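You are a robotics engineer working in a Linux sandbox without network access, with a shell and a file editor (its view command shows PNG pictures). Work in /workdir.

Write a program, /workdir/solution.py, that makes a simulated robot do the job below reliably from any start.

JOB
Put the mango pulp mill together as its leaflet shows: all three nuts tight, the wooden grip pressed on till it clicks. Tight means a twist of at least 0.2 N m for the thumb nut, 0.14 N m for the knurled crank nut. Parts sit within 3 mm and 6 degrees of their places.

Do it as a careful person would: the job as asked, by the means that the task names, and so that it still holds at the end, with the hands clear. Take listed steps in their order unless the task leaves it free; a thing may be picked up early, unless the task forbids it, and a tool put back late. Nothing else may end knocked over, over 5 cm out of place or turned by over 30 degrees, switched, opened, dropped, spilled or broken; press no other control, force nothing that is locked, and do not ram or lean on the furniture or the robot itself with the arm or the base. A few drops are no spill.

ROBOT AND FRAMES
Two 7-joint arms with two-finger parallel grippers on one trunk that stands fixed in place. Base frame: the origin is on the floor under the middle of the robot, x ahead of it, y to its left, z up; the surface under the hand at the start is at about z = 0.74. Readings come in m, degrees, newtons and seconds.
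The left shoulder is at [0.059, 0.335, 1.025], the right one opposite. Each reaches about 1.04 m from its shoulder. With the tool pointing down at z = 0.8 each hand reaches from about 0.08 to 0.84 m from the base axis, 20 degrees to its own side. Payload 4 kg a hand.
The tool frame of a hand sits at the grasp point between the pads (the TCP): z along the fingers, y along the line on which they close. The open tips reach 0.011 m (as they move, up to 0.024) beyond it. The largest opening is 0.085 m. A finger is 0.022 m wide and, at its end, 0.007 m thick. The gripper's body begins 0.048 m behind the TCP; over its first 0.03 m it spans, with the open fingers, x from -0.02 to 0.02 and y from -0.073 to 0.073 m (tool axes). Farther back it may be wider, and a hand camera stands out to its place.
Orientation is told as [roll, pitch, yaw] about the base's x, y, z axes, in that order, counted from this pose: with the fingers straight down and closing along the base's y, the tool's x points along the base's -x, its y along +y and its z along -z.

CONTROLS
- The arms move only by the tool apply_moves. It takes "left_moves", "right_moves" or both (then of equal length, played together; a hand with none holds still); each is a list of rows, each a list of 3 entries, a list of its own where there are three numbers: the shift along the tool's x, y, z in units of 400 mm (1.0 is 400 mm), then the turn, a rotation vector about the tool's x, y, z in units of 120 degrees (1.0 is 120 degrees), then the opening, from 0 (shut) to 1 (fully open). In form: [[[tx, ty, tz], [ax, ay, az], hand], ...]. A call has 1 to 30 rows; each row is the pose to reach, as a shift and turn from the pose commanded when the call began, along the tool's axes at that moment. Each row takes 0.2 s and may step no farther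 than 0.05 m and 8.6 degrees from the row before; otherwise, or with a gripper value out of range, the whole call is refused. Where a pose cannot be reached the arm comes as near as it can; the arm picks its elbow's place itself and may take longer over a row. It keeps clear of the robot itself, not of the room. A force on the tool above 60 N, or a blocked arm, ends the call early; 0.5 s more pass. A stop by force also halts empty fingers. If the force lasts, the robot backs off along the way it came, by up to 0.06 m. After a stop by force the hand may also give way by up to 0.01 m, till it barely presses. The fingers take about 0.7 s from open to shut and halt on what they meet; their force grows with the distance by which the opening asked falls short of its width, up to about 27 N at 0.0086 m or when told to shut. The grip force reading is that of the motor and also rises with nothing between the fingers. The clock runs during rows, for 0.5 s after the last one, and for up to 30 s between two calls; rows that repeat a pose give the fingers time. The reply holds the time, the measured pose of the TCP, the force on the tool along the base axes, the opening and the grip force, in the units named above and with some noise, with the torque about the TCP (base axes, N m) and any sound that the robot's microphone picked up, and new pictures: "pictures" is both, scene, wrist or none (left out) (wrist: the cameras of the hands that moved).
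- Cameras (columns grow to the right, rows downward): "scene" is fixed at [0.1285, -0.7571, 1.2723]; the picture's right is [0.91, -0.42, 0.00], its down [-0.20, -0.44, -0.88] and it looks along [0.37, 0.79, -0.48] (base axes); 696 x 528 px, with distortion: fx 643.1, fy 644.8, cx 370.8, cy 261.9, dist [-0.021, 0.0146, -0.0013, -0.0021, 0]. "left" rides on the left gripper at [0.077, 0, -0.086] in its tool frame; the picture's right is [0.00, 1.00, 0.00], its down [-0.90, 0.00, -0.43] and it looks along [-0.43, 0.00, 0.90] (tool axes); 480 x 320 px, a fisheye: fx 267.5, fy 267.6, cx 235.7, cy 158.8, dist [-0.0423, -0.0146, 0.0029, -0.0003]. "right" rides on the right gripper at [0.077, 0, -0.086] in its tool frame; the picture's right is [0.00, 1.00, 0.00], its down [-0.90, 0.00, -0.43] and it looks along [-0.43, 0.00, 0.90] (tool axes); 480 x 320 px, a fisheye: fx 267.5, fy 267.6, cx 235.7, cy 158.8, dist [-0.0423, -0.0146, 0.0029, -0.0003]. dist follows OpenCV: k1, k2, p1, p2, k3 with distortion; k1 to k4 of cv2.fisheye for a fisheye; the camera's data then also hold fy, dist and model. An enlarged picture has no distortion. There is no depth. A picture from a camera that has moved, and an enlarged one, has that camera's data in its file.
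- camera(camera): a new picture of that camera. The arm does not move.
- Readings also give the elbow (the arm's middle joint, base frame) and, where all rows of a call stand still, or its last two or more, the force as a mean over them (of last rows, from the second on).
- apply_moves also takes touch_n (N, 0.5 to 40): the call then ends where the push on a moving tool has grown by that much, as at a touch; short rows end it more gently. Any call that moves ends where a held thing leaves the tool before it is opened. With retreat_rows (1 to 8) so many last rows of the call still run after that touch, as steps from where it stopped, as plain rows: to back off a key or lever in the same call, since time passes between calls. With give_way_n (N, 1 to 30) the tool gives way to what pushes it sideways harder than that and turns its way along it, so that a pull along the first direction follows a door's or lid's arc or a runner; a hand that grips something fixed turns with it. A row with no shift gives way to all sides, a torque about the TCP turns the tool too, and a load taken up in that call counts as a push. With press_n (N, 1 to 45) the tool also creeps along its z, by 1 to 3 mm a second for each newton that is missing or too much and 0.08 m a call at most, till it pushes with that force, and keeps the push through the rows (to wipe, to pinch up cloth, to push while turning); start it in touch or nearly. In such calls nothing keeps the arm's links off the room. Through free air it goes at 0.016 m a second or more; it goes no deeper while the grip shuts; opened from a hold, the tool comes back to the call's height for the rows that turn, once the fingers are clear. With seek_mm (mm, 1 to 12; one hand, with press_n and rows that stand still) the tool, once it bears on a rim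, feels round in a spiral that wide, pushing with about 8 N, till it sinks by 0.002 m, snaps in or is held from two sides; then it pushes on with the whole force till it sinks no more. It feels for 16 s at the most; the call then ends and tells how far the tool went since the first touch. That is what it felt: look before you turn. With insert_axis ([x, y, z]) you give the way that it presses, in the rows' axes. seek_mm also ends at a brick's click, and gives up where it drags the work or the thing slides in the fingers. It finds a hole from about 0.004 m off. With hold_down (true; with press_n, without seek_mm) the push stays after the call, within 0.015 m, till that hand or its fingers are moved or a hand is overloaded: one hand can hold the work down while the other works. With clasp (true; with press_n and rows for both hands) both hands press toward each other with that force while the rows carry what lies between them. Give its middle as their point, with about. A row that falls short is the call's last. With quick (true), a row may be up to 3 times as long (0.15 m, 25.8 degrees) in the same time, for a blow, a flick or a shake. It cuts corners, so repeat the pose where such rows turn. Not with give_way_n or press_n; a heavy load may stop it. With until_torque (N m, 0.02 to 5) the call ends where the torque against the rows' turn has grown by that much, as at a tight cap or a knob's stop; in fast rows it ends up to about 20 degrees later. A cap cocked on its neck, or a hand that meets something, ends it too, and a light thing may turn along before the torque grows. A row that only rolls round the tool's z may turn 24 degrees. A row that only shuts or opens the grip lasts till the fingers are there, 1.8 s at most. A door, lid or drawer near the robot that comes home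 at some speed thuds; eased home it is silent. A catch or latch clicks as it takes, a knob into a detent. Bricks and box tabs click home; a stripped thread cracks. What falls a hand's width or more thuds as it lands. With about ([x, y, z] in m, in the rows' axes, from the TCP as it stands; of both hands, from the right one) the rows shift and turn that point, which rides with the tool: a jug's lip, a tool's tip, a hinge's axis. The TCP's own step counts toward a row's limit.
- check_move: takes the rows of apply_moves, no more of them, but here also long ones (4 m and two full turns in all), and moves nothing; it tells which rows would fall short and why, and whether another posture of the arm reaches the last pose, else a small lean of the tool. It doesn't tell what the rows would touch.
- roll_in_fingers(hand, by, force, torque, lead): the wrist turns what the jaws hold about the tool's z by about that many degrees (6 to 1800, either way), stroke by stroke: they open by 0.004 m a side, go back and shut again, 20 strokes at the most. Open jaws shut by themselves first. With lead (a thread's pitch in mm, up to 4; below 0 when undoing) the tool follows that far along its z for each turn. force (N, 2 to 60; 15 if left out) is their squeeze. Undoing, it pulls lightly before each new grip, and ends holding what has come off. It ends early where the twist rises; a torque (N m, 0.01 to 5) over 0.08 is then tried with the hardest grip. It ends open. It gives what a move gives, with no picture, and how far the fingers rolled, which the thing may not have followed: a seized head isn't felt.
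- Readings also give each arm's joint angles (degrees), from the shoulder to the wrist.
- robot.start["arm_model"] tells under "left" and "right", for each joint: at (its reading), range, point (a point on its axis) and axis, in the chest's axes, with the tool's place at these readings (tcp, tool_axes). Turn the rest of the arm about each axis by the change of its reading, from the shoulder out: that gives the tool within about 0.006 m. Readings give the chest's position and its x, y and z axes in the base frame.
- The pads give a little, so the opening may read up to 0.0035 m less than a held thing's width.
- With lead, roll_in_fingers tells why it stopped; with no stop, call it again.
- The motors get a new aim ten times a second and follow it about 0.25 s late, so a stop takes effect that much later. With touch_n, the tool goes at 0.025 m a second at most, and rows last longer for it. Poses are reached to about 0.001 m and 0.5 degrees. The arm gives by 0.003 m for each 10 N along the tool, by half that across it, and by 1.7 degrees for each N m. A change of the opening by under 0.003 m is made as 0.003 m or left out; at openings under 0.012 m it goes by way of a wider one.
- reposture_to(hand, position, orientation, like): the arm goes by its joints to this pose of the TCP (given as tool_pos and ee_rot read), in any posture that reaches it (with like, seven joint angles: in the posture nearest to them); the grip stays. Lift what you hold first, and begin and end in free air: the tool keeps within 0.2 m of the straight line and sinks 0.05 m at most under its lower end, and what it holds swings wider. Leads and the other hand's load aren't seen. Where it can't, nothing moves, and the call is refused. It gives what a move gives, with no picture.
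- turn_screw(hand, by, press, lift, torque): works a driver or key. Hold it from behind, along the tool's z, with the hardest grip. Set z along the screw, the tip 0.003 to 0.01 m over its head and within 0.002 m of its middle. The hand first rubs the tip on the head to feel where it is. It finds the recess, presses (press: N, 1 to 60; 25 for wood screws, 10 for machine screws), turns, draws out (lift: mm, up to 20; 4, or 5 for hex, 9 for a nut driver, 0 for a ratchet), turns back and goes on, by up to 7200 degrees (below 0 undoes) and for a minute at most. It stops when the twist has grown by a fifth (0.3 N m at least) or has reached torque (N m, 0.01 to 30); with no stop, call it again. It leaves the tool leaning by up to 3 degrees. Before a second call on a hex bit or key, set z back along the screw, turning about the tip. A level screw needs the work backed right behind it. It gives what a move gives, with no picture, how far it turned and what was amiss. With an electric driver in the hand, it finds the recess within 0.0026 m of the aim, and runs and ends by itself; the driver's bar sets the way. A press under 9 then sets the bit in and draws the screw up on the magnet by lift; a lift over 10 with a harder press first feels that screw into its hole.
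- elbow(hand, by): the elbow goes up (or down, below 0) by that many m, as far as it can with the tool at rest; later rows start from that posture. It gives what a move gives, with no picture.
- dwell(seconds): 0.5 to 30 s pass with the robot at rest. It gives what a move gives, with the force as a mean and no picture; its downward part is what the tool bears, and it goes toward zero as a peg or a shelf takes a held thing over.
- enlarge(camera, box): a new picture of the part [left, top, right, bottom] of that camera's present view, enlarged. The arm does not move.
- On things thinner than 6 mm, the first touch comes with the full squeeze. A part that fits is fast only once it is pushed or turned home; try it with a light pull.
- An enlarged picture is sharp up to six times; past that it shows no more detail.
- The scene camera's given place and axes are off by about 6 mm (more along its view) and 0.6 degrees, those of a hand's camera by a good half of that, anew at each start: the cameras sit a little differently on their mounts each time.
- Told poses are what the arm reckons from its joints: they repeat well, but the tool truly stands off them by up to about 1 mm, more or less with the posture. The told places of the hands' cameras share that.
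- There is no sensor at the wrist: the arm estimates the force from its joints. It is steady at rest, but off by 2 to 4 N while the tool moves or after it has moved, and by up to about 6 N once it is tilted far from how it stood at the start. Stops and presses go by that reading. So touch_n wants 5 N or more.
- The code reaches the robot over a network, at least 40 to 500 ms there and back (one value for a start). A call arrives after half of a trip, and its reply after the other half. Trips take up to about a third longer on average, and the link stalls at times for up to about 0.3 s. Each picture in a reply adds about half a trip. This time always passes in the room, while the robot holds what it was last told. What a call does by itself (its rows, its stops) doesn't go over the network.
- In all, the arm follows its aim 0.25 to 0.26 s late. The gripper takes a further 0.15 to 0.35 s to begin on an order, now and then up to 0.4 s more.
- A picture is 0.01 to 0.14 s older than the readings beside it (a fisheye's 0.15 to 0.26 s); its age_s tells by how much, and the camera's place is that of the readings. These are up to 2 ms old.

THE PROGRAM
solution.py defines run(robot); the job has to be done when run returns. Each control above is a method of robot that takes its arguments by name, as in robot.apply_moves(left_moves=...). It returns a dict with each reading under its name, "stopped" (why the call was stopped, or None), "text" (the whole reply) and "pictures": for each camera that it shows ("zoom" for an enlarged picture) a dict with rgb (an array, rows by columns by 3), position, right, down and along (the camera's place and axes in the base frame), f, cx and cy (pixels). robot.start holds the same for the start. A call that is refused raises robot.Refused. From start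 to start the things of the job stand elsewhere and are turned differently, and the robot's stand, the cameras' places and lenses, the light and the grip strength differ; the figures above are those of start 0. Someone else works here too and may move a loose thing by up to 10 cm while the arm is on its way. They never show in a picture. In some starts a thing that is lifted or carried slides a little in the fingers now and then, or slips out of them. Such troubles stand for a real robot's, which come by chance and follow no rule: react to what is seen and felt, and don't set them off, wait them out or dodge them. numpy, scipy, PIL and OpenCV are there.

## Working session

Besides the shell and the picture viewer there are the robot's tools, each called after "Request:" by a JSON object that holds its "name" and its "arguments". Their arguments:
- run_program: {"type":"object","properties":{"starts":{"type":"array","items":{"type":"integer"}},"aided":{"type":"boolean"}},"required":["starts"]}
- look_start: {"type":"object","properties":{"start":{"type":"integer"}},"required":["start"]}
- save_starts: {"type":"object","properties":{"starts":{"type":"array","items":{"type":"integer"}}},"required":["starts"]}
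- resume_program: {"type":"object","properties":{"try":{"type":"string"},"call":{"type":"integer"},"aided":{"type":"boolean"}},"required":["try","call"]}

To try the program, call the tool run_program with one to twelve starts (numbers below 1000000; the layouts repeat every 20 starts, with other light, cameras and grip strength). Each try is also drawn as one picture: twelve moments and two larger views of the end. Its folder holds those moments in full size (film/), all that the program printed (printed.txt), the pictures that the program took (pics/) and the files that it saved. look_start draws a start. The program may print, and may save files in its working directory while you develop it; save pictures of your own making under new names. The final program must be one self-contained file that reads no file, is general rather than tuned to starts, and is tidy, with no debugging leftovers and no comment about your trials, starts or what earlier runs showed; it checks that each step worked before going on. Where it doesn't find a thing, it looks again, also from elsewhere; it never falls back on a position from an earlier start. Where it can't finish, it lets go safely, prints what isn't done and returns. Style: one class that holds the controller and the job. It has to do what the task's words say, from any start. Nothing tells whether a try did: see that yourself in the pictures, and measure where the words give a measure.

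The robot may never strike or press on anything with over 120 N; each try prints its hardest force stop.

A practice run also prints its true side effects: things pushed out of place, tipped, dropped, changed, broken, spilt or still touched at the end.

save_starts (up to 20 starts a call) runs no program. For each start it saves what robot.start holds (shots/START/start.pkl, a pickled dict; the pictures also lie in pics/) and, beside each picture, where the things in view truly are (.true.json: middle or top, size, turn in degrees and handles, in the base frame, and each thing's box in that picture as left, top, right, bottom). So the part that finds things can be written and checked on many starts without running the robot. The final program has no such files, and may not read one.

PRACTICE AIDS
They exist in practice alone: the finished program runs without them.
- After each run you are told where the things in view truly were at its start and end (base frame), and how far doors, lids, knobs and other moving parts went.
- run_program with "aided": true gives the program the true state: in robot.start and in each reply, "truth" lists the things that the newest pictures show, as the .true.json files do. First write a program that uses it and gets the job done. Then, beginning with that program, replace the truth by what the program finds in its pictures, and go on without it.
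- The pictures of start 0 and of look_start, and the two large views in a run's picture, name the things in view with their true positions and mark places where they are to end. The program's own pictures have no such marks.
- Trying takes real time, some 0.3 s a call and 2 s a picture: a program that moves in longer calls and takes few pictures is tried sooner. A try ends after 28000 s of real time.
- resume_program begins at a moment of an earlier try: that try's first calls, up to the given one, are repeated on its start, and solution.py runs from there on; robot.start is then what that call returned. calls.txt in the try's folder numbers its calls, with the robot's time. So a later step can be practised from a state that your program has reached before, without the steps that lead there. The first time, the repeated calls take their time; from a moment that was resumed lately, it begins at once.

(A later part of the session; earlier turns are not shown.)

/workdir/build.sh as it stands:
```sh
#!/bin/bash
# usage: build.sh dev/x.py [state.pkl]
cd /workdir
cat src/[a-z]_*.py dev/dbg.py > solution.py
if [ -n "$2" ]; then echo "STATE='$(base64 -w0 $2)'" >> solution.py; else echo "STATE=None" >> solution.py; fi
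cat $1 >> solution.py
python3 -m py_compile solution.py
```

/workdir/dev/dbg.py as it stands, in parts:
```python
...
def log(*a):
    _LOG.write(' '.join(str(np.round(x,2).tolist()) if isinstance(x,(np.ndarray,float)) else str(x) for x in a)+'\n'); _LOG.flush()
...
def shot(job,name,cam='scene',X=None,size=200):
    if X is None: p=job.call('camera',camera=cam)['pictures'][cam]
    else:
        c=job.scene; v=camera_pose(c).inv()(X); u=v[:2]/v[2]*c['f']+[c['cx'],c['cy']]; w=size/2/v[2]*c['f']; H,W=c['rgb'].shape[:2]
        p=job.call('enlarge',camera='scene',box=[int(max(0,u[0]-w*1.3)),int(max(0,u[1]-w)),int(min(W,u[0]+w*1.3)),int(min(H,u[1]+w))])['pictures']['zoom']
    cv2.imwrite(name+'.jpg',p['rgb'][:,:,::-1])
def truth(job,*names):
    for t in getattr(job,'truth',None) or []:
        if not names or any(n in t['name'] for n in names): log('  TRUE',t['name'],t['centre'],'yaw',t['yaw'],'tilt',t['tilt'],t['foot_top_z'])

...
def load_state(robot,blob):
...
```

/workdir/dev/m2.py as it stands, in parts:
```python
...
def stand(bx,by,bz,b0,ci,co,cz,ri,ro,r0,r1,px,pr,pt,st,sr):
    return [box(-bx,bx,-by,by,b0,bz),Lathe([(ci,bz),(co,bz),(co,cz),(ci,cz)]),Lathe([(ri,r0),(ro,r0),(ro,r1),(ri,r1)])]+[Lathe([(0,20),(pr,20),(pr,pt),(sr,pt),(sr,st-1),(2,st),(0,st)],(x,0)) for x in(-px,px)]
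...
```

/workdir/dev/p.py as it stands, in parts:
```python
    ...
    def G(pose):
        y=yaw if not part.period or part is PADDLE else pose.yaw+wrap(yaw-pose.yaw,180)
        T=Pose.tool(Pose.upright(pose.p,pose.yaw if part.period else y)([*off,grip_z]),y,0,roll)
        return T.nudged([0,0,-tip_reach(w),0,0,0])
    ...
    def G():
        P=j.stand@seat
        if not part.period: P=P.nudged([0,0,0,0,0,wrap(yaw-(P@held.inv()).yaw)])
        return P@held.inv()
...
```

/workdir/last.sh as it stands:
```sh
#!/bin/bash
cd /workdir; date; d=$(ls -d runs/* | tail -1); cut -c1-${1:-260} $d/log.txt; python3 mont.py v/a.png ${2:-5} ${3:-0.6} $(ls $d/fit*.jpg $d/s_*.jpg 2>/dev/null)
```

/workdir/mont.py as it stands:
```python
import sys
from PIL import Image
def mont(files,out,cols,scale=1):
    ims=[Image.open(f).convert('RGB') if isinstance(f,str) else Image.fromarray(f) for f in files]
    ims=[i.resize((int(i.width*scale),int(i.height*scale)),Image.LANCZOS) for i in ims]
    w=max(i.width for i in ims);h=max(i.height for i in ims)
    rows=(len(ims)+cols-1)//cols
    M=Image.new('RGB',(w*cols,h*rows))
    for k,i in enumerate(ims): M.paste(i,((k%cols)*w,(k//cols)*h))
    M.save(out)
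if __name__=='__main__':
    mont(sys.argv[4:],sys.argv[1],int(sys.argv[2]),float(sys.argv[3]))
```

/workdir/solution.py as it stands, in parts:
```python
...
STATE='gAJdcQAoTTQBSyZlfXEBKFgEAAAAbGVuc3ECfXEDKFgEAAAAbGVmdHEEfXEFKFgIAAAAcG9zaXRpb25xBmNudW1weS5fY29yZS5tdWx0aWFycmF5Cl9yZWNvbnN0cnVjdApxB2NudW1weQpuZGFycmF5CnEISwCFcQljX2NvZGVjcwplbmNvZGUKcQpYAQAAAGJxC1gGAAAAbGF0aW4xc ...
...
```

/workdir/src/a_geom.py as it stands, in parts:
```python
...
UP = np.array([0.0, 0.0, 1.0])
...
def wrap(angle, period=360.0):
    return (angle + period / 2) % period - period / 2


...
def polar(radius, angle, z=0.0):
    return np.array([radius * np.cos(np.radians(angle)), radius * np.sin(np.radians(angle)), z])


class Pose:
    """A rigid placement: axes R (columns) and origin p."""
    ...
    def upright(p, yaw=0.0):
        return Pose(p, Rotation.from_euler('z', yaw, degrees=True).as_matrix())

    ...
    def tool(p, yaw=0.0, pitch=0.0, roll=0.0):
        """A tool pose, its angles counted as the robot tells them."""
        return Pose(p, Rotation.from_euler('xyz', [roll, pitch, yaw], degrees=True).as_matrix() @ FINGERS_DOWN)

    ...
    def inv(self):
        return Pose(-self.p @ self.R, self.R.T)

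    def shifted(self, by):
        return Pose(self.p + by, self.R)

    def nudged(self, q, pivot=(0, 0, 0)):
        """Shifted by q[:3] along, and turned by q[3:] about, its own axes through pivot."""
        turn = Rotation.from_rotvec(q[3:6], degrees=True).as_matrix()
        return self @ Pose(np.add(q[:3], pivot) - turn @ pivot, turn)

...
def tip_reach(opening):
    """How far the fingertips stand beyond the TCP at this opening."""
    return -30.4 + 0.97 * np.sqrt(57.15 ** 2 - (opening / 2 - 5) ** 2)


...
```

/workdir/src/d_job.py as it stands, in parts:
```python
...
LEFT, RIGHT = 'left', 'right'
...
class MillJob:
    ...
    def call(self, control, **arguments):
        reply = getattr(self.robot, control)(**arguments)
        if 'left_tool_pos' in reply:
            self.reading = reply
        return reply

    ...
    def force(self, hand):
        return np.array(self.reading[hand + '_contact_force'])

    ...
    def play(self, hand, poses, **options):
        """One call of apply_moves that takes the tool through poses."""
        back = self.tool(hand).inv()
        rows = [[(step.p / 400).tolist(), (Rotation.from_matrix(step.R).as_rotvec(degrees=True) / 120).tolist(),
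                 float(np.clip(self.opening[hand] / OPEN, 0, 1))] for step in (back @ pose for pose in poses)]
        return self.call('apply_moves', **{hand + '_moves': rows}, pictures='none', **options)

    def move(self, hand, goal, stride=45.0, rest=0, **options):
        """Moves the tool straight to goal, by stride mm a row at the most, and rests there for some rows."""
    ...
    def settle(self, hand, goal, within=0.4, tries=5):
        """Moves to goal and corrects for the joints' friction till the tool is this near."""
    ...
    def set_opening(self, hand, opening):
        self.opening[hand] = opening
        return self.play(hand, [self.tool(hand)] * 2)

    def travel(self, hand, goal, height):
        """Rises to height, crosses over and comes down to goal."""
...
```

```bash
cd /workdir; ./last.sh 300 5 0.6 | grep -v "tray" | grep -v "apply  ("
```

```text
  FIT32 crank (505.9 -12.1 921.5 | -0.4 9.7 113.0) d [-0.13, -0.47, 0.7] sup 0.96 n 222
  FIT33 crank nut (385.9 -331.8 743.5 | 0.0 0.0 0.0) d [0.37, -0.26, -0.5] sup 0.77 n 93
  FIT34 crank nut (386.0 -332.4 743.0 | 0.0 0.0 0.0) d [0.13, -0.28, -0.5] sup 0.99 n 83
  FIT35 crank nut (385.3 -332.1 744.0 | 0.0 0.0 0.0) d [-0.66, 0.32, 0.0] sup 0.88 n 83
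  #288 t851 r apply {'touch_n': 10} (385.3 -332.0 771.6 | 0.1 0.3 -30.2) F [-0.3, -0.2, -1.0] Mz 0.28 w 42.5 j7 142
HELD crank nut (-0.1 -0.1 27.6 | 0.2 -0.2 -29.7)
  FIT36 crank nut (385.6 -332.2 784.3 | -0.1 -0.1 -0.5) d [0.39, -0.08, -0.02] sup 0.60 n 50
INHAND (-0.5 -0.0 27.6 | 0.2 -0.2 -29.7)
  FIT37 crank nut (505.7 -12.3 961.8 | -0.2 0.0 -30.4) d [-0.01, 0.06, -0.01] sup 0.60 n 50
INHAND (-0.5 0.0 27.6 | 0.3 -0.2 -29.7)
  FIT38 ? (505.8 -11.4 940.0 | 0.0 0.0 -7.1) d [0.02, -0.12, 0.0] sup 0.92 n 52
GOAL (505.5 -11.2 967.6 | 0.1 0.3 -60.0)
  #298 t867 r apply {'touch_n': 7} (505.8 -11.2 962.7 | 0.2 0.4 -60.1) F [-1.1, -0.9, 3.0] Mz 0.15 w 21.6 j7 80 stopped in row 11 (right hand): TOUCH
END [0.25, -0.04, -4.92]
  TRUE knurled crank nut [0.505, -0.011, 0.943] yaw -122.0 tilt 0 [0.935, 0.952]
  #299 t884 r apply {'press_n': 8, 'seek_mm': 3} (505.0 -10.2 962.2 | 0.4 -0.2 -61.3) F [-0.9, -9.6, 7.6] Mz 0.18 w 21.6 j7 78 the right tool went since the first touch: [-0.0006, 0.0008, -0.0005]
END [-0.55, 0.96, -5.42]
  TRUE knurled crank nut [0.505, -0.01, 0.943] yaw -125.0 tilt 1 [0.935, 0.952]
STATE 299 cnut_on
JOINTS [-0.2, 41.4, 16.6, 138.6, -99.7, 85.4, -3.0] [0.3389, 0.3369, 1.339]
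  #305 t903 l apply {'touch_n': 8} (479.1 50.9 948.9 | -1.3 -75.2 -65.3) F [-2.4, 1.7, 1.0] Mz -0.14 w 29.9 j7 -8
STATE 308 fork
  #309 t968 r roll_ {'by': 900, 'lead': 1.0, 'torque': 0.22} (505.1 -11.6 959.8 | -0.3 0.2 119.3) F [-1.2, -0.2, -1.0] Mz 0.05 w 32.8 j7 -88 fingers rolled: 900.0 strokes: 6
  TRUE mill paddle [0.508, -0.02, 0.896] yaw -71.0 tilt 0 [0.853, 0.939]
  TRUE mill crank [0.496, 0.013, 0.932] yaw 109.0 tilt 9 [0.912, 0.953]
  TRUE knurled crank nut [0.505, -0.011, 0.941] yaw 64.0 tilt 0 [0.932, 0.949]
LF [-2.0, 2.1, 1.8] (479.6 51.4 949.1 | -1.3 -75.2 -65.4)
  #311 t1028 r roll_ {'by': 900, 'lead': 1.0, 'torque': 0.22} (504.2 -12.2 959.0 | -1.0 0.2 29.1) F [-0.7, -1.7, -1.3] Mz -0.03 w 33.2 j7 -171 fingers rolled: 810.0 strokes: 6
  TRUE mill paddle [0.507, -0.021, 0.896] yaw -76.0 tilt 0 [0.853, 0.939]
  TRUE mill crank [0.497, 0.012, 0.934] yaw 109.0 tilt 4 [0.916, 0.951]
  TRUE knurled crank nut [0.505, -0.011, 0.939] yaw -16.0 tilt 0 [0.93, 0.947]
LF [-2.1, 2.0, 1.9] (479.6 51.4 949.1 | -1.3 -75.2 -65.4)
  #313 t1092 r roll_ {'by': 900, 'lead': 1.0, 'torque': 0.22} (504.9 -12.7 959.4 | 0.1 1.3 100.4) F [-1.0, -0.6, -0.7] Mz 0.0 w 34.1 j7 -108 fingers rolled: 476.0 strokes: 6 stopped: the twist at the wrist rose to the torque asked for
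  TRUE mill paddle [0.506, -0.021, 0.896] yaw -82.0 tilt 1 [0.853, 0.939]
  TRUE mill crank [0.497, 0.012, 0.935] yaw 110.0 tilt 1 [0.919, 0.95]
  TRUE knurled crank nut [0.505, -0.011, 0.937] yaw -172.0 tilt 1 [0.929, 0.946]
LF [-1.7, 1.8, 2.7] (479.6 51.4 949.1 | -1.3 -75.2 -65.4)
  FIT39 crank nut (505.1 -11.1 928.3 | -1.7 -0.3 -7.1) d [-0.14, -0.07, -0.67] sup 0.99 n 68
SEAT crank nut (-1.0 0.5 188.3 | -1.7 -0.3 0.0)
  TRUE pulp mill stand [0.506, -0.012, 0.832] yaw -7.0 tilt 0 [0.74, 0.924]
  TRUE knurled crank nut [0.505, -0.011, 0.937] yaw -172.0 tilt 1 [0.929, 0.946]
STATE 321 cnut_tight
  FIT40 grip (444.5 -347.9 744.9 | 0.0 0.0 0.0) d [0.03, 0.06, 0.92] sup 0.86 n 115
  FIT41 grip (444.1 -348.8 744.6 | 0.0 0.0 0.0) d [0.05, -0.13, -0.35] sup 0.80 n 110
  FIT42 grip (444.2 -348.9 744.0 | 0.0 0.0 0.0) d [0.02, -0.12, 0.0] sup 0.78 n 110
  #332 t1125 r apply {'touch_n': 10} (444.6 -348.5 783.0 | 0.2 -0.1 -29.9) F [0.5, -0.7, 1.2] Mz 0.16 w 46.9 j7 147
HELD grip (-0.1 -0.2 38.7 | -0.1 -0.0 -29.9)
  FIT43 grip (444.7 -348.8 783.4 | -0.0 -0.0 0.0) d [0.33, 0.11, -0.0] sup 0.82 n 87
INHAND (-0.4 0.1 38.7 | -0.1 -0.1 -29.9)
  FIT44 grip (486.0 34.1 975.3 | 0.0 -0.0 143.2) d [-0.08, 0.04, -0.0] sup 0.81 n 86
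INHAND (-0.4 0.1 38.7 | -0.0 -0.1 -29.9)
  FIT45 crank (504.8 -11.3 920.1 | 0.2 -0.3 109.8) d [-0.32, 0.02, 0.13] sup 0.90 n 201
GOAL (488.3 35.3 989.1 | -0.1 0.1 113.1)
  #347 t1154 r apply {'touch_n': 7} (488.6 35.5 968.8 | -0.2 0.1 112.8) F [-0.7, -1.6, 0.8] Mz -0.01 w 26.8 j7 -98
  #348 t1156 r apply {'touch_n': 7} (488.2 35.1 968.8 | -0.2 0.1 113.3) F [-0.5, -1.2, 1.6] Mz 0.02 w 26.8 j7 -98 stopped in row 5 (right hand): TOUCH
END [-0.05, -0.22, -20.3]
  TRUE mill crank [0.497, 0.012, 0.935] yaw 110.0 tilt 1 [0.919, 0.95]
  TRUE crank grip [0.488, 0.036, 0.947] yaw 51.0 tilt 0 [0.93, 0.964]
STATE 348 grip_on
  #349 t1158 r apply {'press_n': 12} (488.8 36.9 967.3 | -0.5 -0.4 113.4) F [-0.8, 1.3, 12.0] Mz 0.09 w 26.8 j7 -98
END [0.55, 1.58, -21.8]
  TRUE mill hopper [0.506, -0.012, 0.854] yaw -83.0 tilt 0 [0.819, 0.889]
  TRUE sieve disc [0.505, -0.013, 0.858] yaw -84.0 tilt 0 [0.85, 0.867]
  TRUE mill paddle [0.506, -0.02, 0.897] yaw -82.0 tilt 3 [0.853, 0.941]
  TRUE mill crank [0.497, 0.013, 0.934] yaw 109.0 tilt 3 [0.918, 0.951]
  TRUE crank grip [0.488, 0.038, 0.946] yaw 52.0 tilt 0 [0.928, 0.963]
  #351 t1161 r apply {'press_n': 20} (489.4 37.3 949.0 | -0.5 -0.4 113.4) F [-2.7, -0.6, 12.4] Mz 0.04 w 26.0 j7 -97
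END [1.15, 1.98, -40.1]
  TRUE mill hopper [0.506, -0.012, 0.854] yaw -83.0 tilt 0 [0.819, 0.889]
  TRUE sieve disc [0.505, -0.013, 0.858] yaw -84.0 tilt 0 [0.85, 0.867]
  TRUE mill paddle [0.506, -0.02, 0.897] yaw -82.0 tilt 3 [0.853, 0.942]
  TRUE mill crank [0.497, 0.014, 0.934] yaw 109.0 tilt 3 [0.917, 0.951]
  TRUE crank grip [0.488, 0.039, 0.945] yaw 55.0 tilt 2 [0.927, 0.963]
  #353 t1164 r apply {'press_n': 30} (488.9 38.0 923.3 | -0.7 -0.4 113.1) F [-5.3, -3.5, 27.6] Mz -0.13 w 24.0 j7 -97 heard: snap
END [0.65, 2.68, -65.8]
  TRUE mill hopper [0.506, -0.012, 0.854] yaw -83.0 tilt 0 [0.819, 0.889]
  TRUE sieve disc [0.505, -0.013, 0.858] yaw -83.0 tilt 0 [0.85, 0.867]
  TRUE mill paddle [0.506, -0.02, 0.897] yaw -82.0 tilt 3 [0.853, 0.942]
  TRUE mill crank [0.497, 0.014, 0.934] yaw 109.0 tilt 3 [0.917, 0.951]
  TRUE crank grip [0.488, 0.039, 0.944] yaw 57.0 tilt 3 [0.926, 0.963]
  #355 t1167 r apply {'press_n': 45} (489.9 38.3 922.6 | -1.4 -0.6 112.9) F [-9.1, -7.0, 44.2] Mz -0.21 w 24.4 j7 -97
END [1.65, 2.98, -66.5]
  TRUE mill hopper [0.506, -0.012, 0.854] yaw -83.0 tilt 0 [0.819, 0.889]
  TRUE sieve disc [0.506, -0.013, 0.858] yaw -84.0 tilt 0 [0.85, 0.867]
  TRUE mill paddle [0.507, -0.02, 0.897] yaw -82.0 tilt 4 [0.852, 0.942]
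  TRUE mill crank [0.497, 0.014, 0.934] yaw 109.0 tilt 4 [0.917, 0.951]
  TRUE crank grip [0.489, 0.039, 0.944] yaw 57.0 tilt 4 [0.926, 0.963]
  #360 t1174 r dwell {'seconds': 1} (489.1 37.0 952.0 | 0.0 -0.2 113.4) F [0.5, -0.8, 1.7] Mz -0.05 w 40.5 j7 -97
  TRUE pulp mill stand [0.506, -0.012, 0.832] yaw -7.0 tilt 0 [0.74, 0.924]
  TRUE pulp cup [0.506, -0.012, 0.783] yaw -82.0 tilt 0 [0.754, 0.812]
  TRUE mill hopper [0.506, -0.012, 0.854] yaw -83.0 tilt 0 [0.819, 0.889]
  TRUE sieve disc [0.506, -0.013, 0.858] yaw -84.0 tilt 0 [0.85, 0.867]
  TRUE mill paddle [0.507, -0.022, 0.896] yaw -81.0 tilt 1 [0.853, 0.94]
  TRUE shaft sleeve [0.506, -0.012, 0.893] yaw -126.0 tilt 1 [0.881, 0.904]
  TRUE mill bridge [0.506, -0.012, 0.909] yaw 173.0 tilt 0 [0.905, 0.913]
  TRUE mill crank [0.498, 0.011, 0.935] yaw 110.0 tilt 1 [0.919, 0.95]
  TRUE thumb nut [0.426, -0.002, 0.922] yaw -125.0 tilt 0 [0.913, 0.931]
  TRUE thumb nut [0.585, -0.022, 0.922] yaw -126.0 tilt 0 [0.913, 0.931]
  TRUE knurled crank nut [0.506, -0.012, 0.937] yaw -172.0 tilt 1 [0.929, 0.946]
  TRUE crank grip [0.489, 0.035, 0.946] yaw 58.0 tilt 1 [0.928, 0.963]
  TRUE pulp mill leaflet [0.791, -0.051, 0.873] yaw -83.0 tilt 0 [0.74, 1.005]
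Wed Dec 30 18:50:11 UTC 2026
```

```bash
cd /workdir; sed -n '36,42p' runs/014_start0/calls.txt; grep -n "^31[2-5] " runs/014_start0/calls.txt; cat > dev/x6.py <<'E'
def rel(j,tag):
    j.call('dwell',seconds=0.6); T={t['name']:t for t in j.truth}
    y=lambda n:T[n]['yaw'] if n in T else np.nan
    log('REL',tag,'crank',y('mill crank'),'paddle',y('mill paddle'),'nut',y('knurled crank nut'),'crank-paddle',wrap(y('mill crank')-y('mill paddle'),60),'nut-paddle',wrap(y('knurled crank nut')-y('mill paddle')),'Mz',j.reading['right_moment'][2],'LF',j.force(LEFT))
def turn(j,a,**k):
    T=j.tool(RIGHT); n=int(abs(a)/1.5)+1
    return j.play(RIGHT,[Pose(T.p,Pose.upright((0,0,0),a*(i+1)/n).R@T.R) for i in range(n)],**k)
def run(robot):
    j=load_state(robot,STATE); _N[0]=313; rel(j,'start')
    j.set_opening(LEFT,0); rel(j,'fork shut'); j.set_opening(RIGHT,0); rel(j,'gripped')
    for k in range(5): turn(j,3); rel(j,'ccw')
    for k in range(8):
        turn(j,-3); rel(j,'cw')
E
cat dev/p.py dev/x6.py > /tmp/x.py; ./build.sh /tmp/x.py runs/014_start0/state_0308_fork.pkl
```

```text
36 59.4 s apply_moves
37 59.5 s enlarge
38 61.7 s apply_moves
39 63.3 s apply_moves
40 64.5 s apply_moves
41 65.8 s apply_moves
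42 67.0 s apply_moves
312:312 1028.7 s enlarge
313:313 1091.7 s roll_in_fingers
314:314 1091.8 s enlarge
315:315 1093.5 s apply_moves
```

Request:
{"name": "resume_program", "arguments": {"try": "014_start0", "call": 313, "aided": true}}

```text
start 0: the program ran to its end; ended at 1131 s after 31 calls; force stops 0; side effects: pm crank is still touched; pm lock is still touched; picture: runs/015_start0/film.png
truly, at the start (base frame, m): pulp mill stand middle [0.506, -0.012, 0.832], turned -7.0 degrees; pulp cup middle [0.417, 0.249, 0.773], turned -90.0 degrees; mill hopper middle [0.572, 0.374, 0.779], turned -90.0 degrees; sieve disc middle [0.427, 0.374, 0.752], turned -90.0 degrees; mill paddle middle [0.547, 0.241, 0.787], turned -90.0 degrees; shaft sleeve middle [0.51, -0.181, 0.755], turned -92.0 degrees; mill bridge middle [0.582, -0.269, 0.772], turned -92.0 degrees; mill crank middle [0.507, -0.28, 0.759], turned -92.0 degrees; thumb nut middle [0.39, -0.182, 0.753], turned -92.0 degrees; thumb nut middle [0.388, -0.252, 0.753], turned -92.0 degrees; knurled crank nut middle [0.385, -0.332, 0.752], turned -92.0 degrees; crank grip middle [0.444, -0.349, 0.761], turned -92.0 degrees; mill bowl tray middle [0.502, 0.319, 0.747], turned -90.0 degrees; mill crank tray middle [0.482, -0.265, 0.754], turned -92.0 degrees; pulp mill leaflet middle [0.791, -0.051, 0.873], turned -83.0 degrees
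truly, at the end (base frame, m): pulp mill stand middle [0.506, -0.012, 0.832], turned -7.0 degrees; pulp cup middle [0.505, -0.012, 0.783], turned -82.0 degrees; mill hopper middle [0.506, -0.012, 0.854], turned -83.0 degrees; sieve disc middle [0.505, -0.012, 0.858], turned -84.0 degrees; mill paddle middle [0.506, -0.021, 0.896], turned -83.0 degrees; shaft sleeve middle [0.505, -0.012, 0.893], turned -128.0 degrees; mill bridge middle [0.506, -0.012, 0.909], turned 173.0 degrees; mill crank middle [0.497, 0.011, 0.935], turned 109.0 degrees; thumb nut middle [0.426, -0.002, 0.922], turned -124.0 degrees; thumb nut middle [0.585, -0.022, 0.922], turned -126.0 degrees; knurled crank nut middle [0.505, -0.012, 0.937], turned -179.0 degrees; crank grip middle [0.444, -0.349, 0.761], turned -92.0 degrees; pulp mill leaflet middle [0.791, -0.051, 0.873], turned -83.0 degrees; mill crank tray middle [0.482, -0.265, 0.754], turned -92.0 degrees; mill bowl tray middle [0.502, 0.319, 0.747], turned -90.0 degrees
```

```bash
cd /workdir; d=$(ls -d runs/* | tail -1); grep -v dwell $d/log.txt | cut -c1-150
```

```text
REL start crank 110.0 paddle -82.0 nut -172.0 crank-paddle 12.0 nut-paddle -90.0 Mz 0.01 LF [-1.8, 1.8, 2.7]
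  #315 t1094 l apply  (479.9 51.5 948.9 | -1.1 -75.2 -65.6) F [-1.8, 1.9, 2.7] Mz -0.14 w 7.9 j7 -8
REL fork shut crank 111.0 paddle -80.0 nut -170.0 crank-paddle 11.0 nut-paddle -90.0 Mz 0.01 LF [-1.8, 1.9, 2.7]
  #317 t1097 r apply  (505.2 -12.9 959.4 | 0.1 1.3 100.3) F [1.3, 0.6, -0.9] Mz -0.01 w 22.0 j7 -108
REL gripped crank 111.0 paddle -81.0 nut -171.0 crank-paddle 12.0 nut-paddle -90.0 Mz 0.01 LF [-1.6, 1.7, 2.6]
  #319 t1100 r apply  (505.3 -12.9 959.5 | 0.0 1.3 103.0) F [2.8, 1.2, 1.6] Mz -0.16 w 22.0 j7 -105
REL ccw crank 112.0 paddle -79.0 nut -168.0 crank-paddle 11.0 nut-paddle -89.0 Mz -0.11 LF [-4.3, 1.0, 2.2]
  #321 t1102 r apply  (505.3 -12.7 959.5 | -0.0 1.4 105.7) F [2.8, -2.2, 1.4] Mz -0.19 w 22.0 j7 -103
REL ccw crank 112.0 paddle -79.0 nut -165.0 crank-paddle 11.0 nut-paddle -86.0 Mz -0.16 LF [-4.5, 1.5, 2.2]
  #323 t1105 r apply  (505.3 -12.8 959.4 | -0.1 1.2 109.0) F [2.7, 0.9, -0.4] Mz -0.07 w 22.0 j7 -100
REL ccw crank 112.0 paddle -79.0 nut -163.0 crank-paddle 11.0 nut-paddle -84.0 Mz -0.07 LF [-4.4, 1.0, 2.3]
  #325 t1107 r apply  (505.3 -13.0 959.4 | -0.1 1.3 111.8) F [3.0, 1.0, 0.3] Mz -0.2 w 22.0 j7 -98
REL ccw crank 112.0 paddle -79.0 nut -160.0 crank-paddle 11.0 nut-paddle -81.0 Mz -0.16 LF [-4.2, 1.0, 2.3]
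  #327 t1110 r apply  (505.4 -12.9 959.4 | -0.1 1.4 115.0) F [2.4, -0.2, 1.5] Mz -0.13 w 22.0 j7 -95
REL ccw crank 112.0 paddle -79.0 nut -157.0 crank-paddle 11.0 nut-paddle -78.0 Mz -0.11 LF [-4.1, 0.9, 2.3]
  #329 t1112 r apply  (505.3 -12.9 959.5 | 0.0 1.3 112.4) F [2.2, -1.1, -0.6] Mz 0.14 w 22.0 j7 -97
REL cw crank 110.0 paddle -81.0 nut -159.0 crank-paddle 11.0 nut-paddle -78.0 Mz 0.18 LF [0.7, 2.2, 2.0]
  #331 t1114 r apply  (505.0 -13.0 959.5 | -0.2 1.4 109.7) F [1.7, -2.8, 1.3] Mz 0.14 w 22.0 j7 -100
REL cw crank 109.0 paddle -82.0 nut -162.0 crank-paddle 11.0 nut-paddle -80.0 Mz 0.11 LF [0.9, 2.2, 1.9]
  #333 t1117 r apply  (505.2 -13.1 959.5 | 0.0 1.1 106.6) F [-0.3, 0.0, 0.2] Mz 0.25 w 22.0 j7 -102
REL cw crank 109.0 paddle -82.0 nut -165.0 crank-paddle 11.0 nut-paddle -83.0 Mz 0.23 LF [1.6, 2.0, 1.9]
  #335 t1120 r apply  (505.0 -13.1 959.6 | 0.0 1.5 103.5) F [-0.3, -1.6, 0.3] Mz 0.25 w 22.0 j7 -105
REL cw crank 109.0 paddle -82.0 nut -168.0 crank-paddle 11.0 nut-paddle -86.0 Mz 0.21 LF [1.6, 1.9, 2.0]
  #337 t1122 r apply  (505.0 -13.1 959.5 | 0.0 1.5 100.6) F [-2.1, -2.9, -0.9] Mz 0.18 w 22.0 j7 -108
REL cw crank 109.0 paddle -82.0 nut -171.0 crank-paddle 11.0 nut-paddle -89.0 Mz 0.16 LF [1.7, 1.9, 2.0]
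  #339 t1124 r apply  (504.9 -13.2 959.5 | 0.0 1.5 97.7) F [-2.5, -1.3, -0.7] Mz 0.21 w 22.0 j7 -110
REL cw crank 109.0 paddle -82.0 nut -173.0 crank-paddle 11.0 nut-paddle -91.0 Mz 0.19 LF [1.8, 1.9, 1.9]
  #341 t1127 r apply  (504.9 -13.2 959.5 | 0.0 1.4 95.0) F [-2.4, -1.6, -0.1] Mz 0.21 w 22.0 j7 -112
REL cw crank 109.0 paddle -83.0 nut -176.0 crank-paddle 12.0 nut-paddle -93.0 Mz 0.19 LF [2.1, 1.7, 2.0]
  #343 t1129 r apply  (504.7 -13.3 959.6 | 0.0 1.4 91.6) F [-1.9, -1.2, 1.4] Mz 0.12 w 22.0 j7 -116
REL cw crank 109.0 paddle -83.0 nut -179.0 crank-paddle 12.0 nut-paddle -96.0 Mz 0.08 LF [2.2, 1.6, 2.0]
```

```bash
cd /workdir; python3 - <<'E'
s=open('dev/x6.py').read()
s=s[:s.index('def run')]+'''
def arc(j,hand,c,a,**k):
    T=j.tool(hand); n=int(abs(a)/1.0)+1; A=Pose(c)
    return j.play(hand,[A@Pose.upright((0,0,0),a*(i+1)/n)@A.inv()@T for i in range(n)],**k)
def run(robot):
    j=load_state(robot,STATE); _N[0]=313; j.held[RIGHT]=None; c=j.stand.p
    r=j.call('roll_in_fingers',hand=RIGHT,by=120,lead=1.0,torque=0.3); rel(j,'0.3'); j.opening[RIGHT]=36
    j.move(RIGHT,j.tool(RIGHT).shifted(110*UP),stride=25)
    # blade pushed by the right hand while the left holds the pin
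    j.set_opening(LEFT,0); rel(j,'fork shut')
    b=-81; B=Pose.tool(c+polar(27,b,135),b,32).nudged([0,0,-tip_reach(10),0,0,0]); j.opening[RIGHT]=14
    j.move(RIGHT,Pose(B([0,0,-150]),B.R)); j.move(RIGHT,B.nudged([0,0,-30,0,0,0]),stride=20,rest=2); j.settle(RIGHT,B.nudged([0,0,-30,0,0,0]),1); j.move(RIGHT,B,stride=3,touch_n=8); shot(j,'s_b',X=j.stand([0,0,170]),size=220); shot(j,'s_r',cam='right'); rel(j,'in')
    for k in range(6): arc(j,RIGHT,c,4); rel(j,'push'); log('RF',j.force(RIGHT))
    arc(j,RIGHT,c,-6); j.move(RIGHT,j.tool(RIGHT).nudged([0,0,-150,0,0,0]),stride=15); rel(j,'out')
    j.set_opening(LEFT,30); j.move(LEFT,j.tool(LEFT).shifted(polar(150,113)),stride=15); rel(j,'free')
    psi=[t['yaw'] for t in j.truth if t['name']=='mill crank'][0]
    j.opening[RIGHT]=24; G=Pose.tool(c+polar(50,psi,189+tip_reach(8)),psi-180); j.travel(RIGHT,G.shifted(30*UP),1050); j.settle(RIGHT,G.shifted(30*UP)); j.move(RIGHT,G.shifted(3*UP),stride=4,touch_n=8); j.set_opening(RIGHT,0); rel(j,'pin')
    for F in (10,20,30):
        j.play(RIGHT,[j.tool(RIGHT)]*8,press_n=F); arc(j,RIGHT,c,-12,press_n=F); rel(j,f'pressed {F}'); truth(j,'sieve','hopper','stand')
'''
open('dev/x7.py','w').write(s)
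E
cat dev/p.py dev/x7.py > /tmp/x.py; ./build.sh /tmp/x.py runs/014_start0/state_0308_fork.pkl
```

```text
(no output)
```

Request:
{"name": "resume_program", "arguments": {"try": "014_start0", "call": 313, "aided": true}}

```text
start 0: the program crashed; ended at 1126 s after 13 calls; force stops 0; side effects: pm crank is still touched; picture: runs/016_start0/film.png
truly, at the start (base frame, m): pulp mill stand middle [0.506, -0.012, 0.832], turned -7.0 degrees; pulp cup middle [0.417, 0.249, 0.773], turned -90.0 degrees; mill hopper middle [0.572, 0.374, 0.779], turned -90.0 degrees; sieve disc middle [0.427, 0.374, 0.752], turned -90.0 degrees; mill paddle middle [0.547, 0.241, 0.787], turned -90.0 degrees; shaft sleeve middle [0.51, -0.181, 0.755], turned -92.0 degrees; mill bridge middle [0.582, -0.269, 0.772], turned -92.0 degrees; mill crank middle [0.507, -0.28, 0.759], turned -92.0 degrees; thumb nut middle [0.39, -0.182, 0.753], turned -92.0 degrees; thumb nut middle [0.388, -0.252, 0.753], turned -92.0 degrees; knurled crank nut middle [0.385, -0.332, 0.752], turned -92.0 degrees; crank grip middle [0.444, -0.349, 0.761], turned -92.0 degrees; mill bowl tray middle [0.502, 0.319, 0.747], turned -90.0 degrees; mill crank tray middle [0.482, -0.265, 0.754], turned -92.0 degrees; pulp mill leaflet middle [0.791, -0.051, 0.873], turned -83.0 degrees
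truly, at the end (base frame, m): pulp mill stand middle [0.506, -0.012, 0.832], turned -7.0 degrees; pulp cup middle [0.505, -0.012, 0.783], turned -82.0 degrees; mill hopper middle [0.506, -0.012, 0.854], turned -83.0 degrees; sieve disc middle [0.505, -0.012, 0.858], turned -83.0 degrees; mill paddle middle [0.506, -0.021, 0.896], turned -80.0 degrees; shaft sleeve middle [0.504, -0.011, 0.893], turned -125.0 degrees; mill bridge middle [0.506, -0.012, 0.909], turned 173.0 degrees; mill crank middle [0.496, 0.011, 0.935], turned 111.0 degrees; thumb nut middle [0.426, -0.002, 0.922], turned -124.0 degrees; thumb nut middle [0.585, -0.022, 0.922], turned -126.0 degrees; knurled crank nut middle [0.505, -0.011, 0.937], turned 158.0 degrees; crank grip middle [0.444, -0.349, 0.761], turned -92.0 degrees; mill bowl tray middle [0.502, 0.319, 0.747], turned -90.0 degrees; pulp mill leaflet middle [0.791, -0.051, 0.873], turned -83.0 degrees; mill crank tray middle [0.482, -0.265, 0.754], turned -92.0 degrees
Traceback (most recent call last):
  File "solution.py", line 823, in run
    j.move(RIGHT,Pose(B([0,0,-150]),B.R)); j.move(RIGHT,B.nudged([0,0,-30,0,0,0]),stride=20,rest=2); j.settle(RIGHT,B.nudged([0,0,-30,0,0,0]),1); j.move(RIGHT,B,stride=3,touch_n=8); shot(j,'s_b',X=j.stand([0,0,170]),size=220); shot(j,'s_r',cam='right'); rel(j,'in')
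                                                                                                                                                  ~~~~~~^^^^^^^^^^^^^^^^^^^^^^^^^^^^
  File "solution.py", line 585, in move
    raise Failed(f'the {hand} arm cannot reach its goal')
<run_path>.Failed: the right arm cannot reach its goal
```

```bash
cd /workdir; ./last.sh 190 2 1 | grep -v dwell
```

```text
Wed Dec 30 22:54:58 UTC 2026
  #314 t1110 r roll_ {'by': 120, 'lead': 1.0, 'torque': 0.3} (503.4 -11.9 959.5 | -1.3 0.8 41.1) F [-0.9, -3.2, 1.1] Mz 0.1 w 33.2 j7 -161 fingers rolled: 120.0 strokes: 2
REL 0.3 crank 109.0 paddle -82.0 nut 156.0 crank-paddle 11.0 nut-paddle -122.0 Mz 0.1 LF [-1.5, 1.3, 2.1]
  #316 t1114 r apply  (503.9 -12.8 1070.6 | -1.3 0.7 41.1) F [-1.4, -1.9, -2.0] Mz 0.0 w 36.3 j7 -163
  #317 t1115 l apply  (479.9 51.5 948.9 | -1.1 -75.2 -65.6) F [-1.4, 1.3, 2.1] Mz -0.04 w 7.9 j7 -8
REL fork shut crank 111.0 paddle -80.0 nut 158.0 crank-paddle 11.0 nut-paddle -122.0 Mz -0.01 LF [-1.4, 1.3, 2.0]
  #319 t1119 r apply  (509.1 -48.2 1054.8 | -0.5 9.7 5.6) F [-1.0, -0.2, 1.6] Mz 0.09 w 14.3 j7 -175 right hand out of reach, approached as far as the arm can: row 8 (row 8: joint 6, 7 at it
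  #320 t1120 r apply  (507.9 -50.4 1051.0 | -0.5 9.8 4.2) F [-1.3, -1.5, -0.8] Mz 0.05 w 14.3 j7 -175 right hand out of reach, approached as far as the arm can: row 2 (row 2: joint 6, 7 at i
  #321 t1121 r apply  (507.4 -52.2 1047.8 | -0.5 9.7 2.9) F [-0.9, -2.1, 0.2] Mz -0.06 w 14.3 j7 -176 right hand out of reach, approached as far as the arm can: row 2 (row 2: joint 6, 7 at i
  #322 t1122 r apply  (505.6 -54.1 1044.2 | 0.0 9.9 1.7) F [-0.8, -1.0, -0.2] Mz 0.02 w 14.3 j7 -175 right hand out of reach, approached as far as the arm can: row 2 (row 2: joint 6, 7 at it
  #323 t1123 r apply  (505.1 -55.6 1040.6 | 0.0 9.9 0.4) F [-1.1, 0.0, -0.3] Mz 0.0 w 14.3 j7 -176 right hand out of reach, approached as far as the arm can: row 2 (row 2: joint 6, 7 at its 
  #324 t1124 r apply  (503.9 -58.0 1037.6 | 0.6 10.0 -0.9) F [-0.8, 0.3, 0.6] Mz 0.09 w 14.3 j7 -175 right hand out of reach, approached as far as the arm can: row 2 (row 2: joint 6, 7 at it
  #325 t1125 r apply  (503.5 -59.7 1033.2 | 0.6 9.9 -1.9) F [0.1, -1.1, 2.2] Mz 0.08 w 14.3 j7 -176 right hand out of reach, approached as far as the arm can: row 2 (row 2: joint 6, 7 at its
  #326 t1126 r apply {'touch_n': 8} (501.9 -60.6 1029.9 | 0.9 10.5 -3.0) F [-2.0, -0.9, 0.2] Mz 0.06 w 14.3 j7 -176 right hand out of reach, approached as far as the arm can: row 2 (row 2: jTraceback (most recent call last):
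  File "/workdir/mont.py", line 12, in <module>
    mont(sys.argv[4:],sys.argv[1],int(sys.argv[2]),float(sys.argv[3]))
    ~~~~^^^^^^^^^^^^^^^^^^^^^^^^^^^^^^^^^^^^^^^^^^^^^^^^^^^^^^^^^^^^^^
  File "/workdir/mont.py", line 6, in mont
    w=max(i.width for i in ims);h=max(i.height for i in ims)
ValueError: max() iterable argument is empty
```

```bash
cd /workdir; ls; ls src dev runs; wc -l src/* dev/*; cat build.sh last.sh
```

```text
__pycache__
build.sh
dev
last.sh
mont.py
pics
runs
shots
solution.py
src
start0
v
dev:
cal_a.py
cal_b.py
dbg.py
dims.py
e1.py
e2.py
e3.py
e4.py
fcal.npy
fing.py
fing2.py
fing3.py
fing4.py
fit0.py
ld.py
lib0.py
m1.py
m2.py
m3.py
meas.py
p.py
refit.py
t1.py
t_spot.py
x1.py
x2.py
x3.py
x4.py
x5.py
x6.py
x7.py

runs:
002_start0
003_start0
004_start0
005_start0
006_start0
006_start12
006_start9
007_start0
008_start0
009_start0
010_start0
011_start0
012_start0
013_start0
014_start0
015_start0
016_start0

src:
a_geom.py
b_parts.py
c_eyes.py
d_job.py
  349 src/a_geom.py
  130 src/b_parts.py
   33 src/c_eyes.py
  179 src/d_job.py
   37 dev/cal_a.py
   36 dev/cal_b.py
   73 dev/dbg.py
   26 dev/dims.py
   20 dev/e1.py
   27 dev/e2.py
   17 dev/e3.py
   12 dev/e4.py
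    1 dev/fcal.npy
   25 dev/fing.py
   28 dev/fing2.py
   49 dev/fing3.py
   51 dev/fing4.py
   17 dev/fit0.py
   23 dev/ld.py
   49 dev/lib0.py
    6 dev/m1.py
    7 dev/m2.py
   23 dev/m3.py
   22 dev/meas.py
   39 dev/p.py
   12 dev/refit.py
    7 dev/t1.py
   26 dev/t_spot.py
   43 dev/x1.py
   16 dev/x2.py
   12 dev/x3.py
   17 dev/x4.py
   40 dev/x5.py
   13 dev/x6.py
   26 dev/x7.py
 1491 total
#!/bin/bash
# usage: build.sh dev/x.py [state.pkl]
cd /workdir
cat src/[a-z]_*.py dev/dbg.py > solution.py
if [ -n "$2" ]; then echo "STATE='$(base64 -w0 $2)'" >> solution.py; else echo "STATE=None" >> solution.py; fi
cat $1 >> solution.py
python3 -m py_compile solution.py
#!/bin/bash
cd /workdir; date; d=$(ls -d runs/* | tail -1); cut -c1-${1:-260} $d/log.txt; python3 mont.py v/a.png ${2:-5} ${3:-0.6} $(ls $d/fit*.jpg $d/s_*.jpg 2>/dev/null)
```

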